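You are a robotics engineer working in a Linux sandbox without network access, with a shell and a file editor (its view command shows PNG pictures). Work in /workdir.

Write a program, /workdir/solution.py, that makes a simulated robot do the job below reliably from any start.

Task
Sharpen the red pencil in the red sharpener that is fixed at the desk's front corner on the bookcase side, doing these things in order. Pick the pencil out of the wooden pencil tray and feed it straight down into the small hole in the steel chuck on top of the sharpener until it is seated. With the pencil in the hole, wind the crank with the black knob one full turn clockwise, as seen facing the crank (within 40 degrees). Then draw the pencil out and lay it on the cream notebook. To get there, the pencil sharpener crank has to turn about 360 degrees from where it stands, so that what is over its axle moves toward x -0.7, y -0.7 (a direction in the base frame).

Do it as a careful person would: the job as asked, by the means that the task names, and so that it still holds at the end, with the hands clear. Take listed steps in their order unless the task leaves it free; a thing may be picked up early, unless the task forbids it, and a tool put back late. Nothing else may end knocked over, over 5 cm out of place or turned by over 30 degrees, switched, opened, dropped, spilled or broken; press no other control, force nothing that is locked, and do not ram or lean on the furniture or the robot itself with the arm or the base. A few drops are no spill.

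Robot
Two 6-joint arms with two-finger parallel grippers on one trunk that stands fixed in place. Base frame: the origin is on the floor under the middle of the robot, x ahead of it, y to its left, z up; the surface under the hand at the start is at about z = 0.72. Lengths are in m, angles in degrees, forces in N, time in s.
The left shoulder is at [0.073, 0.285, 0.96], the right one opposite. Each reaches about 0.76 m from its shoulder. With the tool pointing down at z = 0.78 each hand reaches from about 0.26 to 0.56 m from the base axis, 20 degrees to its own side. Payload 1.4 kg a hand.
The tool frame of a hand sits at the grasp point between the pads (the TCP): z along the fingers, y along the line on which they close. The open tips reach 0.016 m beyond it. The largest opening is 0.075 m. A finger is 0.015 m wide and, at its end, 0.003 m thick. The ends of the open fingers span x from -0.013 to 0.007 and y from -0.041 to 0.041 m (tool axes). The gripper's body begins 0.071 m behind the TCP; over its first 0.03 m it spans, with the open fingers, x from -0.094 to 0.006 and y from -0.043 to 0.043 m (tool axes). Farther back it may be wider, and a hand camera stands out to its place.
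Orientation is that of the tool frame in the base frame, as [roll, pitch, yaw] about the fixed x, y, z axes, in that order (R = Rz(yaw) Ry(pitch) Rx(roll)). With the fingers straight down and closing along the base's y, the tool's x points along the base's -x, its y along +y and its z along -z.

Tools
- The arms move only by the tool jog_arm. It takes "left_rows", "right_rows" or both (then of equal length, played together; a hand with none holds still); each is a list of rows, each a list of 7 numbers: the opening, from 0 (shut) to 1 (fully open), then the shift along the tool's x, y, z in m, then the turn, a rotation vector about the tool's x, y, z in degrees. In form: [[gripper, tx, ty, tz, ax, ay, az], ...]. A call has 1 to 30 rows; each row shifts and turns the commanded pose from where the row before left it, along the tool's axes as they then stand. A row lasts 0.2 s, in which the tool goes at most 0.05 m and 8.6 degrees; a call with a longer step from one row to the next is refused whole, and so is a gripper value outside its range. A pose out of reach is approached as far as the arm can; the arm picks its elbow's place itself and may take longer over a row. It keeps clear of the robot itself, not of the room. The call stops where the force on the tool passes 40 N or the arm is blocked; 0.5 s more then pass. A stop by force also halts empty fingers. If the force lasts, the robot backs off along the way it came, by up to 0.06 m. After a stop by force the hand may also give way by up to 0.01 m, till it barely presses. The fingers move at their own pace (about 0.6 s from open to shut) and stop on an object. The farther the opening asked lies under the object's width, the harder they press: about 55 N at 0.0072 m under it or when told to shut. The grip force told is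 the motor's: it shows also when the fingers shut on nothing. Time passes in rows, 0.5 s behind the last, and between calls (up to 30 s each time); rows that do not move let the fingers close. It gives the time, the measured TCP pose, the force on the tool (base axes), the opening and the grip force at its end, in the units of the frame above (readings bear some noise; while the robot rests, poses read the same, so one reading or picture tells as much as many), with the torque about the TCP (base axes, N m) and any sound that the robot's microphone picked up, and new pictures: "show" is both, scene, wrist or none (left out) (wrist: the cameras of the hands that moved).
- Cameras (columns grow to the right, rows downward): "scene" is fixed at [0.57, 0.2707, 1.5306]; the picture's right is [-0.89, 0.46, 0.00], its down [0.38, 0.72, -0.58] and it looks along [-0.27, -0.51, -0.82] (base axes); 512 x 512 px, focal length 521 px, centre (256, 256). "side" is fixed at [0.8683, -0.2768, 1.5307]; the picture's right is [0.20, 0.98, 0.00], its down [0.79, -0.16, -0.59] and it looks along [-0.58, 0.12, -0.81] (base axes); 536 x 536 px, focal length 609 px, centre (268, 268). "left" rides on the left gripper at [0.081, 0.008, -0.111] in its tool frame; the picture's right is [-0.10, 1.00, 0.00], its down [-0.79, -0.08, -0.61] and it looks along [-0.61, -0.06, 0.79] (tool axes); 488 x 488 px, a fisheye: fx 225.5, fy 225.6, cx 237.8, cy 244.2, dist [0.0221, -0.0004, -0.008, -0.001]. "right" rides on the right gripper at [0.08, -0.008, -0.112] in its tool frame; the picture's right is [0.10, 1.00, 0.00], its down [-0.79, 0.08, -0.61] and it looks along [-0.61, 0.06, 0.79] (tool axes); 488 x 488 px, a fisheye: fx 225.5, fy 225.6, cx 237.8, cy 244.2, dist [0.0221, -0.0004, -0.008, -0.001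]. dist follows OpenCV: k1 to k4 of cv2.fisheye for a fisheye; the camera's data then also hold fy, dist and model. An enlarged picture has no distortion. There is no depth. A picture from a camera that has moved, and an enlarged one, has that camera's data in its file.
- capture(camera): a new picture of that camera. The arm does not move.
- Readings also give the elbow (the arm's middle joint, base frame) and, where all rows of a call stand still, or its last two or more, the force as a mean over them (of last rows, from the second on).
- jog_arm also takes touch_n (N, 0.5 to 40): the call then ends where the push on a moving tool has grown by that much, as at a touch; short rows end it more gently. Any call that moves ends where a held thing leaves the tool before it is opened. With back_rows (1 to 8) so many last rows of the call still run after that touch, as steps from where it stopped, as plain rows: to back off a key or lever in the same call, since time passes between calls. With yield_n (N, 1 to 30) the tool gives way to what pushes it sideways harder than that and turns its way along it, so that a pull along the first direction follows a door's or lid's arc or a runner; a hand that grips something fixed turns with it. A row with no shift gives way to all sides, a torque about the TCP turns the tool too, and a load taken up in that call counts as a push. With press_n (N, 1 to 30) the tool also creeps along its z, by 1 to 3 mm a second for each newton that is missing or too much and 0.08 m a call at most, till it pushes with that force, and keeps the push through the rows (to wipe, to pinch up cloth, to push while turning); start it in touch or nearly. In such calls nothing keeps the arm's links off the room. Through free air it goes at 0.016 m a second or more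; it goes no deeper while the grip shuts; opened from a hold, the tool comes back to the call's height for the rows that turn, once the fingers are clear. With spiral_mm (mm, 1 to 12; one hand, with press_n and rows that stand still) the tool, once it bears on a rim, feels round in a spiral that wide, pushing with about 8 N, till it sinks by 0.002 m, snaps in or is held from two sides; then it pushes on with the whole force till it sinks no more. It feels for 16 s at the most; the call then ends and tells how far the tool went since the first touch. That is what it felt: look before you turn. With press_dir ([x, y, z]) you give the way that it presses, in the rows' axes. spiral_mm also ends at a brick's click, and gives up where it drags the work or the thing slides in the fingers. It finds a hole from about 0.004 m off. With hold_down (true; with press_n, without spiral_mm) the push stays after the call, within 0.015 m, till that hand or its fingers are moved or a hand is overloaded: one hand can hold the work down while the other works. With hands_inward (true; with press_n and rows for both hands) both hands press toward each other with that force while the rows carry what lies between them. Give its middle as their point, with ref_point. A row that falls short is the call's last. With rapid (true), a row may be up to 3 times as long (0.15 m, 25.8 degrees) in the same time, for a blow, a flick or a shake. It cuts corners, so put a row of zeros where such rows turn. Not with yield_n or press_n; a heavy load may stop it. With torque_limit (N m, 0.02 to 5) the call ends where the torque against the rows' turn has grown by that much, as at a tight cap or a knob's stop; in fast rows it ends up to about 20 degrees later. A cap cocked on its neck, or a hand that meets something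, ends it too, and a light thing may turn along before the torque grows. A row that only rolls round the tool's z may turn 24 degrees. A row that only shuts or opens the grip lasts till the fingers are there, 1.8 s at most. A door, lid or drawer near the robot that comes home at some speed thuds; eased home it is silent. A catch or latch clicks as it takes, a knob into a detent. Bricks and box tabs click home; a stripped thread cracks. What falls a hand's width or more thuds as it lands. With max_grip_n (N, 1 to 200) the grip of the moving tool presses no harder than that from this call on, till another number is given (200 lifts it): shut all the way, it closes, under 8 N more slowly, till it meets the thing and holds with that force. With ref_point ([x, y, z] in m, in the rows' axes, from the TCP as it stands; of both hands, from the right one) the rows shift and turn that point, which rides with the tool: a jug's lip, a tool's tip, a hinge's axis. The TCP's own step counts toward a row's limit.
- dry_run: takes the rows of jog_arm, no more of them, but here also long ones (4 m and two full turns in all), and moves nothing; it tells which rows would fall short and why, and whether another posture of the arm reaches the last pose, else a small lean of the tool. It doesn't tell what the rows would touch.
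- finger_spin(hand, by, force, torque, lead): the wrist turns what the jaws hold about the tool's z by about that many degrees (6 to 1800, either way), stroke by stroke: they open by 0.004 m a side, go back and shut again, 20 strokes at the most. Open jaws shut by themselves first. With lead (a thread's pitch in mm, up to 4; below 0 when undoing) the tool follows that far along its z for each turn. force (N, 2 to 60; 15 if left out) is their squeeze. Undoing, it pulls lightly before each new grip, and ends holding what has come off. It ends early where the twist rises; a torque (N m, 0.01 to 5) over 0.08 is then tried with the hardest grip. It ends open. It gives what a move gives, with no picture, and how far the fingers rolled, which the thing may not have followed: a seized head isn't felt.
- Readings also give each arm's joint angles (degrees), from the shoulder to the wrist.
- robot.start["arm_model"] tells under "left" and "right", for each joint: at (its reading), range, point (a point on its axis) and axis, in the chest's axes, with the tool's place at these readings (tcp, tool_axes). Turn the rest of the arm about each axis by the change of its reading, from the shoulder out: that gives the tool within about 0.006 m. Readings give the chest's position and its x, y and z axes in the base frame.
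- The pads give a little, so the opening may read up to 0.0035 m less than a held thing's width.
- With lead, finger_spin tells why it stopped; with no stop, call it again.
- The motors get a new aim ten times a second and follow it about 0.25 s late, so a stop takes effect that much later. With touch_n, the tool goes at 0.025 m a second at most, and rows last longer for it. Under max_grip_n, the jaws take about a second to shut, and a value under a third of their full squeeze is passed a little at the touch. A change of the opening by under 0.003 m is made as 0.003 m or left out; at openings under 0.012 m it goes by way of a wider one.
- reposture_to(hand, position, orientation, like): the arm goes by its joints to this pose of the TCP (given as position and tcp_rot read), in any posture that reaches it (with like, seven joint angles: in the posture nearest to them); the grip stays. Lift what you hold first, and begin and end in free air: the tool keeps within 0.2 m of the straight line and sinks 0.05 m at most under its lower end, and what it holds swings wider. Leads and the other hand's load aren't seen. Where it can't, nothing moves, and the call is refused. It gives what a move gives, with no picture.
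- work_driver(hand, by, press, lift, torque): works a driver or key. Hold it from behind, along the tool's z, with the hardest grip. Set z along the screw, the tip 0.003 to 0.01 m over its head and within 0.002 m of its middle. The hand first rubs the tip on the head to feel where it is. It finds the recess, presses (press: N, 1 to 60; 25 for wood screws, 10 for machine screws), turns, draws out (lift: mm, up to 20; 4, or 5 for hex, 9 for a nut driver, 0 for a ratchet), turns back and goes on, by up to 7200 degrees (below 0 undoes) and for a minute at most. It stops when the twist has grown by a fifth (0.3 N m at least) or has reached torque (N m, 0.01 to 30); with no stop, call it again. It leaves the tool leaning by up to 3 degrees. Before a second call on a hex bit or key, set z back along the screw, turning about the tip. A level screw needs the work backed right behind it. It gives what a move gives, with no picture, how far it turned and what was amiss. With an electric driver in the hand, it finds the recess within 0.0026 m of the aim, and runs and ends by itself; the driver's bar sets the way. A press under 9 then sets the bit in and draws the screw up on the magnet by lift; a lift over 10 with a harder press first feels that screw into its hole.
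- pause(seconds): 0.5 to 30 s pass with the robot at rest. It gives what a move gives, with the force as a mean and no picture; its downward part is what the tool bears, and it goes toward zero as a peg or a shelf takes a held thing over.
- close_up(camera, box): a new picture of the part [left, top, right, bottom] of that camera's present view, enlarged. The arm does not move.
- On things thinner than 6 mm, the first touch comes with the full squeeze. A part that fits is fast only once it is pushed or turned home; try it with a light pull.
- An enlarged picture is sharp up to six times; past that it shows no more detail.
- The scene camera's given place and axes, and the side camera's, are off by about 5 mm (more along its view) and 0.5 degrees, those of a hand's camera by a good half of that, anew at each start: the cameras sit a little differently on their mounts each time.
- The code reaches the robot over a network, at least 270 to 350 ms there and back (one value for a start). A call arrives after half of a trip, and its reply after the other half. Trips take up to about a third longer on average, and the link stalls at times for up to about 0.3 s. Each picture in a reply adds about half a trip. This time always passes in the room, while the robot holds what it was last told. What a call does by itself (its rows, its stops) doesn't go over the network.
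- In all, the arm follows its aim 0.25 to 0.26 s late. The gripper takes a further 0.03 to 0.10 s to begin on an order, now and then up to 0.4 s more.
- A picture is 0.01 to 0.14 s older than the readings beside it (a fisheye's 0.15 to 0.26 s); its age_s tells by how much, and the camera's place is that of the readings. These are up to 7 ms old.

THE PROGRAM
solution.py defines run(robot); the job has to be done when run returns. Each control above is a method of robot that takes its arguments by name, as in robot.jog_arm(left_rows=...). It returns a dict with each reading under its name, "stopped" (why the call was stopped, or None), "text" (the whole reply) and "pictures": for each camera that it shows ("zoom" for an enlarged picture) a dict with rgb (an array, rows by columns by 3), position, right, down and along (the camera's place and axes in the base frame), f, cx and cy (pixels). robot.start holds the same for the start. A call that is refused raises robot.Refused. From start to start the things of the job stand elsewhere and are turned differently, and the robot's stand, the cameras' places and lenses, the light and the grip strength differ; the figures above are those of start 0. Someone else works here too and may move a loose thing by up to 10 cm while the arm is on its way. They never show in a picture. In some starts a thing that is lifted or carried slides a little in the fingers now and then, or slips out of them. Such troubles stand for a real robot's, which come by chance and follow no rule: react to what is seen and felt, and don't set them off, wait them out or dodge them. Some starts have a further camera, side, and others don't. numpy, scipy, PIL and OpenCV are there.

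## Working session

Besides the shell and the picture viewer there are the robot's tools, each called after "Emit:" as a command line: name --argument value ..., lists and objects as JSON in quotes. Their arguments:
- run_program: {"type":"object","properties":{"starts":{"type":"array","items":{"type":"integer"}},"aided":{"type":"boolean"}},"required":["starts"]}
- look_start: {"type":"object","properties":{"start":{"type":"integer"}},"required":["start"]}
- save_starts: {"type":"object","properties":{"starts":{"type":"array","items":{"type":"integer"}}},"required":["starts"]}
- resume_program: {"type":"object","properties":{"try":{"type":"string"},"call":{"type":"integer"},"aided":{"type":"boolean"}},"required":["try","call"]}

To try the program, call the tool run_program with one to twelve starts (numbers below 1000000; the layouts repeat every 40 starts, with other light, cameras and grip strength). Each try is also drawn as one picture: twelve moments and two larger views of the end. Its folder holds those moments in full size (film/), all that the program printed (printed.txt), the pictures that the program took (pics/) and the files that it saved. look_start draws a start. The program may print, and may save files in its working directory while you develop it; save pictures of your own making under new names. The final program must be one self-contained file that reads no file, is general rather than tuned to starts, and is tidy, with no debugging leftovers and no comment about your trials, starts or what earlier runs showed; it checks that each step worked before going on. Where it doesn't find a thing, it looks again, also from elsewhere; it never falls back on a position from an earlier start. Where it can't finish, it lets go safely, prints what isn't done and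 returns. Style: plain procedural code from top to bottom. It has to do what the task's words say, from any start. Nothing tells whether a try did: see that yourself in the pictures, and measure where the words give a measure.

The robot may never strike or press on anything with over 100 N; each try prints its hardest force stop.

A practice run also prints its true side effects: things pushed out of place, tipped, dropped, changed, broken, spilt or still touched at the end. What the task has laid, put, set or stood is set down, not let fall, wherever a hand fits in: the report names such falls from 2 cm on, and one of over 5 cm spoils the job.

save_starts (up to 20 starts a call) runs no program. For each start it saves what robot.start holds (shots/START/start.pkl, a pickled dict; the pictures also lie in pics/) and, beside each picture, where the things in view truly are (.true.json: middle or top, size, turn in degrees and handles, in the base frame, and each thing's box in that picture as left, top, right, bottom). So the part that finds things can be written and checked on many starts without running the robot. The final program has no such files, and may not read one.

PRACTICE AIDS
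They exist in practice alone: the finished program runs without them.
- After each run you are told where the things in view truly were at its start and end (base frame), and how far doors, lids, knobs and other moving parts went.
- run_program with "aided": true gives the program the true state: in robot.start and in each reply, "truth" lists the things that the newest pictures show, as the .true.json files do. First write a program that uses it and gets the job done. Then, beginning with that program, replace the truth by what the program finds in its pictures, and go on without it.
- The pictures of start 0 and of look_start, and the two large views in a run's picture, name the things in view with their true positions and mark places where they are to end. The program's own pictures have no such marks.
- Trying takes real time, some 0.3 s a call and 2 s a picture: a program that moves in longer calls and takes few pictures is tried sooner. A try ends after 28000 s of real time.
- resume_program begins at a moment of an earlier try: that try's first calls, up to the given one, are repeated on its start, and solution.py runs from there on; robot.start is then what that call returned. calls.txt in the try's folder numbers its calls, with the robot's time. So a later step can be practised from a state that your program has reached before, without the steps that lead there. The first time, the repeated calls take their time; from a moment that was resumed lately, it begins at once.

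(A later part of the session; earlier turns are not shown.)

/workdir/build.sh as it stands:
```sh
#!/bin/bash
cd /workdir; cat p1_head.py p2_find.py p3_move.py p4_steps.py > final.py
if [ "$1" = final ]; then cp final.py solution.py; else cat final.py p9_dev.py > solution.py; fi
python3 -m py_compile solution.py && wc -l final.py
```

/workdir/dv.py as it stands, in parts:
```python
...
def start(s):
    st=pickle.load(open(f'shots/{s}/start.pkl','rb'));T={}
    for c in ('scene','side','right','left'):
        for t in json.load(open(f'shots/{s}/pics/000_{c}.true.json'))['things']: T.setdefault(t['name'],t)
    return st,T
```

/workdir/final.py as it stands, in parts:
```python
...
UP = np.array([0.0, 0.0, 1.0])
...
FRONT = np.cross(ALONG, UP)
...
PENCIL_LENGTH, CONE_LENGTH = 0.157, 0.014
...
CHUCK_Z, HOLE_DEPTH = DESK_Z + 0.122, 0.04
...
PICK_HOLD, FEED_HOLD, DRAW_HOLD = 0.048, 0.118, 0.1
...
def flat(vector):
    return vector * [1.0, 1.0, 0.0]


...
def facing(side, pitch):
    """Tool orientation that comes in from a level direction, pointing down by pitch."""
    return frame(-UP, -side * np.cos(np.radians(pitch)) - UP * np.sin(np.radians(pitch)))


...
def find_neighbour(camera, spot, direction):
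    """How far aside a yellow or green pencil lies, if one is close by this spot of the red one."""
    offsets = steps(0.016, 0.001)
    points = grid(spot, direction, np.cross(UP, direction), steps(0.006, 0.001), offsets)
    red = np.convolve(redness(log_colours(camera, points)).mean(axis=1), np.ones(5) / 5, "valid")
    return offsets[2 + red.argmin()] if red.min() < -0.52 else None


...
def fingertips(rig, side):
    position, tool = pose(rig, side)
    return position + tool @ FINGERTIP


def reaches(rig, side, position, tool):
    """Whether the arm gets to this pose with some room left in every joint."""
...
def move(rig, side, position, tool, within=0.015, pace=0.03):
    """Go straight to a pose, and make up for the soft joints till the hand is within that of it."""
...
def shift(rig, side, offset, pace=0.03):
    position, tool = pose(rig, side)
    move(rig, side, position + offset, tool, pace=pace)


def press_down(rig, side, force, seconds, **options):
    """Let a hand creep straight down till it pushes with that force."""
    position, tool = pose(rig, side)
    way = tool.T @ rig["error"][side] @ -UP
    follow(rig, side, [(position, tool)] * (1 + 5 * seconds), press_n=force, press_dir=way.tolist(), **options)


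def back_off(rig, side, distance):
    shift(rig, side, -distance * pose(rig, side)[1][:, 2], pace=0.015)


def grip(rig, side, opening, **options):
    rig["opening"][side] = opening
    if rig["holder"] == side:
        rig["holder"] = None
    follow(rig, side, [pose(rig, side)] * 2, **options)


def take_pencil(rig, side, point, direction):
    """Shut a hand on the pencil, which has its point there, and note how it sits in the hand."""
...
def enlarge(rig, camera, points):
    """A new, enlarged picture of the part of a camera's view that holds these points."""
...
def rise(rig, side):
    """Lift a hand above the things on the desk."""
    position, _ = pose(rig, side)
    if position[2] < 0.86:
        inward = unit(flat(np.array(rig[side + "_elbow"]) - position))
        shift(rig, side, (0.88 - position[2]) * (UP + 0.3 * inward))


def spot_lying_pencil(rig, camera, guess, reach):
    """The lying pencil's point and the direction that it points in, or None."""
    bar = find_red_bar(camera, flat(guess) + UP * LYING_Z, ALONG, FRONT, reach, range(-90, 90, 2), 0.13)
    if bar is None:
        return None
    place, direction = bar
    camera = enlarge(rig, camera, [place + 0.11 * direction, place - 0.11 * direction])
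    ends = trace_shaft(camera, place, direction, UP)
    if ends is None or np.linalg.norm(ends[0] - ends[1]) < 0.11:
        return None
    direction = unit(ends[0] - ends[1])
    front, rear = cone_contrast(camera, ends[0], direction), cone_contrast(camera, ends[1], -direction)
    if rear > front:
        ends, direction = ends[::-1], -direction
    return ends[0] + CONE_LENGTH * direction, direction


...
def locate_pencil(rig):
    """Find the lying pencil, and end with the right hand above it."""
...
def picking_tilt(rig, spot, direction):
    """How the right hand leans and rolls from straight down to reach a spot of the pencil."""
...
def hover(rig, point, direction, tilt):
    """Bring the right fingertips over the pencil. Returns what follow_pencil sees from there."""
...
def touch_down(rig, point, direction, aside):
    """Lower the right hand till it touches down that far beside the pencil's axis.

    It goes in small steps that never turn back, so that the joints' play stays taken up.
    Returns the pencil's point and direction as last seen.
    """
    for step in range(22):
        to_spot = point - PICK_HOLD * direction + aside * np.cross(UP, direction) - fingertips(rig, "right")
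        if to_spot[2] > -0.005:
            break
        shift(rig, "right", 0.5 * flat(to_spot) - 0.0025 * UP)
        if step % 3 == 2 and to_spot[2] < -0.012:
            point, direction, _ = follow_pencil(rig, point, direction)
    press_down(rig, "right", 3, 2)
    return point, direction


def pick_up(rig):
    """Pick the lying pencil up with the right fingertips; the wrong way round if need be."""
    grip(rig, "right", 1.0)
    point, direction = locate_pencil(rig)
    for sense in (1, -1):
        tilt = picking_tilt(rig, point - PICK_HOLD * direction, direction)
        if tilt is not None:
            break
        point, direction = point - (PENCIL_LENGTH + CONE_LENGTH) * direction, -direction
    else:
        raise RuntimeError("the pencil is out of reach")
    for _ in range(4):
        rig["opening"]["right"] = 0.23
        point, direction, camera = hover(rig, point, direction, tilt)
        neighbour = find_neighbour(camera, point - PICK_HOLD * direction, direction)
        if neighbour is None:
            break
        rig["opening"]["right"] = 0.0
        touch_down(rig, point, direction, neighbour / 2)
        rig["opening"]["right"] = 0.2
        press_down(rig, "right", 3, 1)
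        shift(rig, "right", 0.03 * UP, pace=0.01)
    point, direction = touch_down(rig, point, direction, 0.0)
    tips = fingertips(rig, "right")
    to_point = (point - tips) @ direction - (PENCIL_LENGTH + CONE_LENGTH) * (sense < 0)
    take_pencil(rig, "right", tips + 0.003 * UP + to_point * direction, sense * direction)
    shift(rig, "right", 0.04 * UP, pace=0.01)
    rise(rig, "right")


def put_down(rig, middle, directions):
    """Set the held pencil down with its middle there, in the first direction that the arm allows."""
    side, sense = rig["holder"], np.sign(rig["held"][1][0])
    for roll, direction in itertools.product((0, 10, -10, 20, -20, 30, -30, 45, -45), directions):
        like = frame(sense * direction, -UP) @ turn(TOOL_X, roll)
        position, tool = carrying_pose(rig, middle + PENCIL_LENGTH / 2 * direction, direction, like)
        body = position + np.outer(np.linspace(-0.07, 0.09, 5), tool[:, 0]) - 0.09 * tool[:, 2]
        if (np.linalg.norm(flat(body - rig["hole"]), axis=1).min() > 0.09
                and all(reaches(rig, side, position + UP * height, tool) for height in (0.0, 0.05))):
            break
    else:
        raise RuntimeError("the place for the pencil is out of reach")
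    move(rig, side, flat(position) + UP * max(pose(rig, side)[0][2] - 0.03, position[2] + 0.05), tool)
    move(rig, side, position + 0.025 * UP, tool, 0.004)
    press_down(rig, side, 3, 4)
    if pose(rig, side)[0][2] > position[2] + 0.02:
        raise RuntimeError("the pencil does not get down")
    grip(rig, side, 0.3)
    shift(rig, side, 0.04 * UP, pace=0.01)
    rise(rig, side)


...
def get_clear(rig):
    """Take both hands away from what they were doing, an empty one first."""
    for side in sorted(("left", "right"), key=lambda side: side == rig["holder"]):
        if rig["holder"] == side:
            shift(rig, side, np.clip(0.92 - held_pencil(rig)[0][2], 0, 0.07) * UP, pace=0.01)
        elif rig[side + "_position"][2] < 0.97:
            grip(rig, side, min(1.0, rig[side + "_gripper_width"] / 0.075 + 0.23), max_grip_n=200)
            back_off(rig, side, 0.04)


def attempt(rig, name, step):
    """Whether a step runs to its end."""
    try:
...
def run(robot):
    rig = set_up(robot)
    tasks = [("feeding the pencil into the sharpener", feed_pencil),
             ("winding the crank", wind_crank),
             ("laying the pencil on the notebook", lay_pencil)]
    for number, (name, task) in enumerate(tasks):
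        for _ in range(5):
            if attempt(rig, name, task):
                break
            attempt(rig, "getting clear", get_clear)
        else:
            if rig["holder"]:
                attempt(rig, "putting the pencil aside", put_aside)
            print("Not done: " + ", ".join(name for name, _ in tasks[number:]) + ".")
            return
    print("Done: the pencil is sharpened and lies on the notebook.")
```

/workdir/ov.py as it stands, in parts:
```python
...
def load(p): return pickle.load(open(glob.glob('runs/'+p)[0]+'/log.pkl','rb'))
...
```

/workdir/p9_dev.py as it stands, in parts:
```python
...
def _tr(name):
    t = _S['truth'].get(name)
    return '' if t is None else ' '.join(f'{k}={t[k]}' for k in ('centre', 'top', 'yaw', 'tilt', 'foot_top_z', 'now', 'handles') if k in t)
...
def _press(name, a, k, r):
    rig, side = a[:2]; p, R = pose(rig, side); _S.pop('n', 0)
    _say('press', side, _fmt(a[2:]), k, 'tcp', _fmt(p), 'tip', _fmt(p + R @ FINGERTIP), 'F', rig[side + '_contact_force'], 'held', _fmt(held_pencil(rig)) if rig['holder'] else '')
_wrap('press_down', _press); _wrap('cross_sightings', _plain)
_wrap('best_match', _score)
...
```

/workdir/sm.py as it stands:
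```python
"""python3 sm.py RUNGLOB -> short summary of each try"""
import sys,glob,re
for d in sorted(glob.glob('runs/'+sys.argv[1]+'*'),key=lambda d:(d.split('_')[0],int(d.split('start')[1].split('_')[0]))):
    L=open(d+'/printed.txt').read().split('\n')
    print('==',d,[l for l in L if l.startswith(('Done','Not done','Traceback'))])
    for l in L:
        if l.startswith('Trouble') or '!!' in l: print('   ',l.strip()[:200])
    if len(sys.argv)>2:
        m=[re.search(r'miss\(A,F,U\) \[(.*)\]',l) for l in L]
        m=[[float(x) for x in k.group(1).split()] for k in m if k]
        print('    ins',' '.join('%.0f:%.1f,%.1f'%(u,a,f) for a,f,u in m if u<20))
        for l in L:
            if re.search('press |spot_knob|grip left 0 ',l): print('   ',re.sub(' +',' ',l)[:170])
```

View /workdir/v/a.png

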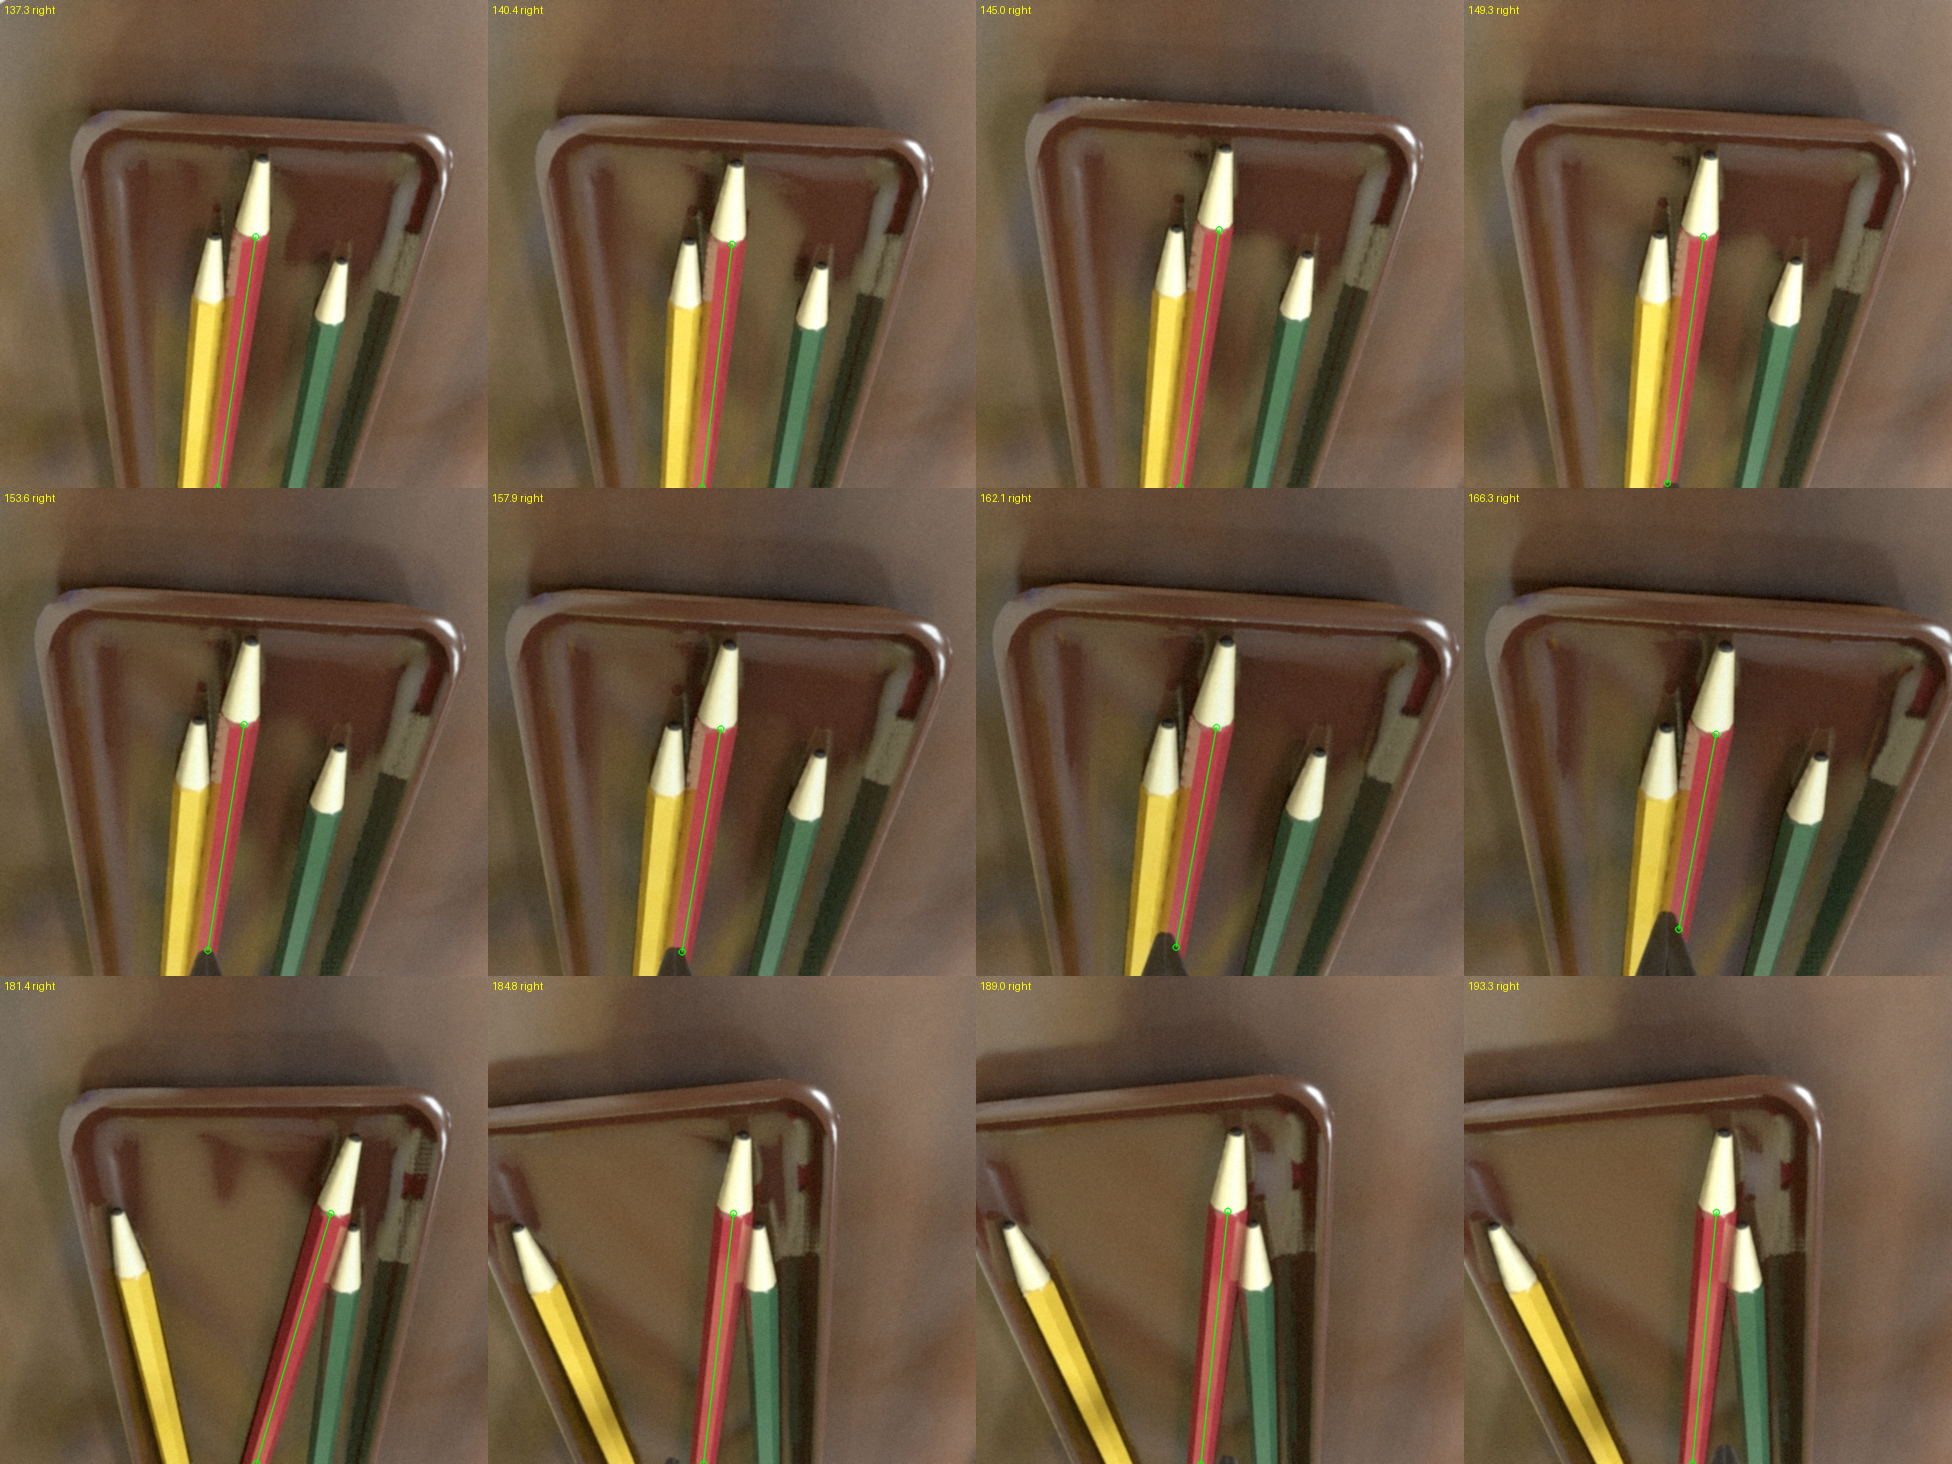

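```bash
cd /workdir && python3 - <<'E'
s=open('p4_steps.py').read()
s=s.replace('''    for step in range(22):
        to_spot''','''    for step in range(24):
        to_spot''').replace("0.5 * flat(to_spot) - 0.0025 * UP","0.5 * flat(to_spot) - 0.003 * UP")
a=s.index('def pick_up(');b=s.index('def put_down(')
s=s[:a]+'''def make_room(rig, point, direction, tilt):
    """Part the pencil from any other that lies against it, and end with the fingertips over it.

    The shut fingertips wedge in between the two and open a little.
    """
    for _ in range(5):
        rig["opening"]["right"] = 0.23
        point, direction, camera = hover(rig, point, direction, tilt)
        neighbour = find_neighbour(camera, point - PICK_HOLD * direction, direction)
        if neighbour is None:
            return point, direction
        rig["opening"]["right"] = 0.0
        touch_down(rig, point, direction, neighbour / 2)
        rig["opening"]["right"] = 0.165
        press_down(rig, "right", 3, 1)
        shift(rig, "right", 0.03 * UP, pace=0.01)
    rig["opening"]["right"] = 0.23
    return hover(rig, point, direction, tilt)[:2]


def pick_up(rig):
    """Pick the lying pencil up with the right fingertips; the wrong way round if need be."""
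    grip(rig, "right", 1.0)
    point, direction = locate_pencil(rig)
    for sense in (1, -1):
        tilt = picking_tilt(rig, point - PICK_HOLD * direction, direction)
        if tilt is not None:
            break
        point, direction = point - (PENCIL_LENGTH + CONE_LENGTH) * direction, -direction
    else:
        raise RuntimeError("the pencil is out of reach")
    point, direction = touch_down(rig, *make_room(rig, point, direction, tilt), 0.0)
    tips = fingertips(rig, "right")
    to_point = (point - tips) @ direction - (PENCIL_LENGTH + CONE_LENGTH) * (sense < 0)
    take_pencil(rig, "right", tips + 0.003 * UP + to_point * direction, sense * direction)
    shift(rig, "right", 0.04 * UP, pace=0.01)
    rise(rig, "right")


'''+s[b:]
s=s.replace('''            back_off(rig, side, 0.04)

''','''            back_off(rig, side, 0.04)
    if rig["holder"] != "left" and rig["hole"] is not None:
        move(rig, "left", rig["hole"] + 0.2 * FRONT + 0.12 * UP, facing(FRONT, 30))

''')
s=s.replace("for _ in range(5):\n            if attempt","for _ in range(7):\n            if attempt")
open('p4_steps.py','w').write(s)
s=open('p3_move.py').read()
s=s.replace('''    if bar is None:
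        return None
    place, direction = bar
    camera = enlarge(rig, camera, [place + 0.11''','''    if bar is None or (bar[0] - rig["hole"]) @ FRONT > 0.05:  # beyond the desk's front edge
        return None
    place, direction = bar
    camera = enlarge(rig, camera, [place + 0.11''')
s=s.replace("if ends is None or np.linalg.norm(ends[0] - ends[1]) < 0.11:","if ends is None or not 0.11 < np.linalg.norm(ends[0] - ends[1]) < 0.18:")
open('p3_move.py','w').write(s)
E
./build.sh; cat > t14.py <<'E'
import pickle,numpy as np
from final import *
for s in range(30):
    st=pickle.load(open(f'shots/{s}/start.pkl','rb'))
    if s<30: print(s,st['left_position'],st['right_position'],list(st['pictures']))
rig=dict(st,error={'left':np.eye(3),'right':np.eye(3)})
for h in ([.516,-.035],[.481,0],[.516,.035],[.587,.035],[.552,0],[.552,.07],[.552,-.07]):
    h=np.r_[h,CHUCK_Z];print(h,[reaches(rig,'left',h+f*FRONT+.12*UP,facing(FRONT,30)) for f in (.15,.2,.25)])
E
python3 t14.py; grep -h "trace_shaft scene\|trace_shaft side" runs/01[278]*/printed.txt | python3 -c "
import sys,re,numpy as np
print([round(float(np.linalg.norm(np.subtract(*eval(re.search(r'(\[\[.*\]\])',l).group(1))))),3) for l in sys.stdin])"
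```

```text
1009 final.py
0 [0.274, 0.013, 0.9939] [0.1982, -0.5207, 0.9914] ['scene', 'right', 'left', 'side']
1 [0.2712, 0.0285, 0.9924] [0.2964, -0.2596, 0.9921] ['scene', 'right', 'left', 'side']
2 [0.2623, 0.072, 1.0182] [0.2304, -0.4956, 1.032] ['scene', 'right', 'left', 'side']
3 [0.2644, 0.0728, 0.9929] [0.2379, -0.4892, 0.9912] ['scene', 'right', 'left', 'side']
4 [0.2665, 0.0621, 0.993] [0.2305, -0.4953, 0.9916] ['scene', 'right', 'left', 'side']
5 [0.27, 0.025, 0.9944] [0.3137, -0.3204, 1.0327] ['scene', 'right', 'left', 'side']
6 [0.2701, 0.0449, 0.993] [0.2276, -0.4881, 1.0333] ['scene', 'right', 'left', 'side']
7 [0.2604, 0.086, 0.9924] [0.3359, -0.2504, 0.9924] ['scene', 'right', 'left', 'side']
8 [0.2717, -0.0067, 0.994] [0.1938, -0.5217, 0.99] ['scene', 'right', 'left', 'side']
9 [0.2685, 0.0517, 0.9929] [0.3203, -0.2807, 1.024] ['scene', 'right', 'left', 'side']
10 [0.2665, 0.053, 0.9932] [0.2332, -0.4877, 1.0297] ['scene', 'right', 'left', 'side']
11 [0.2713, -0.0016, 0.9937] [0.3097, -0.3232, 0.9921] ['scene', 'right', 'left', 'side']
12 [0.2685, 0.0439, 1.0143] [0.3151, -0.2375, 1.0262] ['scene', 'right', 'left', 'side']
13 [0.3131, 0.1145, 0.9921] [0.2365, -0.4904, 1.0235] ['scene', 'right', 'left', 'side']
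14 [0.2671, 0.0591, 0.993] [0.3442, -0.2728, 0.9924] ['scene', 'right', 'left', 'side']
15 [0.2664, 0.0636, 0.9927] [0.2218, -0.5019, 0.9916] ['scene', 'right', 'left', 'side']
16 [0.2699, 0.0338, 0.9925] [0.2698, -0.2866, 0.9919] ['scene', 'right', 'left', 'side']
17 [0.2605, 0.0782, 1.0151] [0.2375, -0.4887, 0.9902] ['scene', 'right', 'left', 'side']
18 [0.2574, 0.0866, 1.0249] [0.2302, -0.4943, 0.9909] ['scene', 'right', 'left', 'side']
19 [0.2652, 0.0615, 0.9918] [0.2276, -0.4975, 1.0204] ['scene', 'right', 'left', 'side']
20 [0.2656, 0.0666, 0.9928] [0.2268, -0.4982, 1.0167] ['scene', 'right', 'left', 'side']
21 [0.2696, 0.0501, 1.0176] [0.2221, -0.5076, 0.9916] ['scene', 'right', 'left', 'side']
22 [0.2718, -0.0125, 0.9942] [0.1913, -0.5219, 0.9913] ['scene', 'right', 'left', 'side']
23 [0.2703, 0.0427, 0.9931] [0.3096, -0.2426, 1.0325] ['scene', 'right', 'left', 'side']
24 [0.2678, 0.0559, 0.9929] [0.3171, -0.2342, 1.0309] ['scene', 'right', 'left', 'side']
25 [0.2666, 0.0618, 0.9929] [0.2271, -0.4985, 0.9914] ['scene', 'right', 'left', 'side']
26 [0.2659, 0.0596, 0.9925] [0.2272, -0.5046, 0.9914] ['scene', 'right', 'left', 'side']
27 [0.2674, 0.0591, 0.9931] [0.2143, -0.4977, 1.0336] ['scene', 'right', 'left', 'side']
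28 [0.2693, 0.0503, 0.9932] [0.2272, -0.4978, 0.9909] ['scene', 'right', 'left', 'side']
29 [0.2691, 0.0494, 0.9922] [0.2324, -0.4907, 1.0267] ['scene', 'right', 'left', 'side']
[ 0.516 -0.035  0.842] [np.True_, np.True_, np.True_]
[0.481 0.    0.842] [np.True_, np.True_, np.True_]
[0.516 0.035 0.842] [np.True_, np.True_, np.True_]
[0.587 0.035 0.842] [np.True_, np.True_, np.True_]
[0.552 0.    0.842] [np.True_, np.True_, np.True_]
[0.552 0.07  0.842] [np.True_, np.True_, np.True_]
[ 0.552 -0.07   0.842] [np.True_, np.True_, np.True_]
[0.148, 0.143, 0.141, 0.148, 0.147, 0.146, 0.144, 0.144, 0.146, 0.114, 0.144, 0.146, 0.147, 0.147, 0.144, 0.145, 0.145, 0.146, 0.146, 0.146, 0.146, 0.144]
```

```bash
cd /workdir && python3 - <<'E'
s=open('p9_dev.py').read()
s=s.replace("if rig['holder'] else '')\n_wrap('press_down'","if rig['holder'] else '', '|', _tr('pencil'))\n_wrap('press_down'")
open('p9_dev.py','w').write(s)
s=open('sm.py').read()
s=s.replace("print('   ',re.sub(' +',' ',l)[:170])","print('   ',re.sub(r'tcp \\[.*?\\]|\\{\\}|yaw=\\S*|foot.*','',re.sub(' +',' ',l))[:200])")
open('sm.py','w').write(s)
E
./build.sh
```

```text
1009 final.py
```

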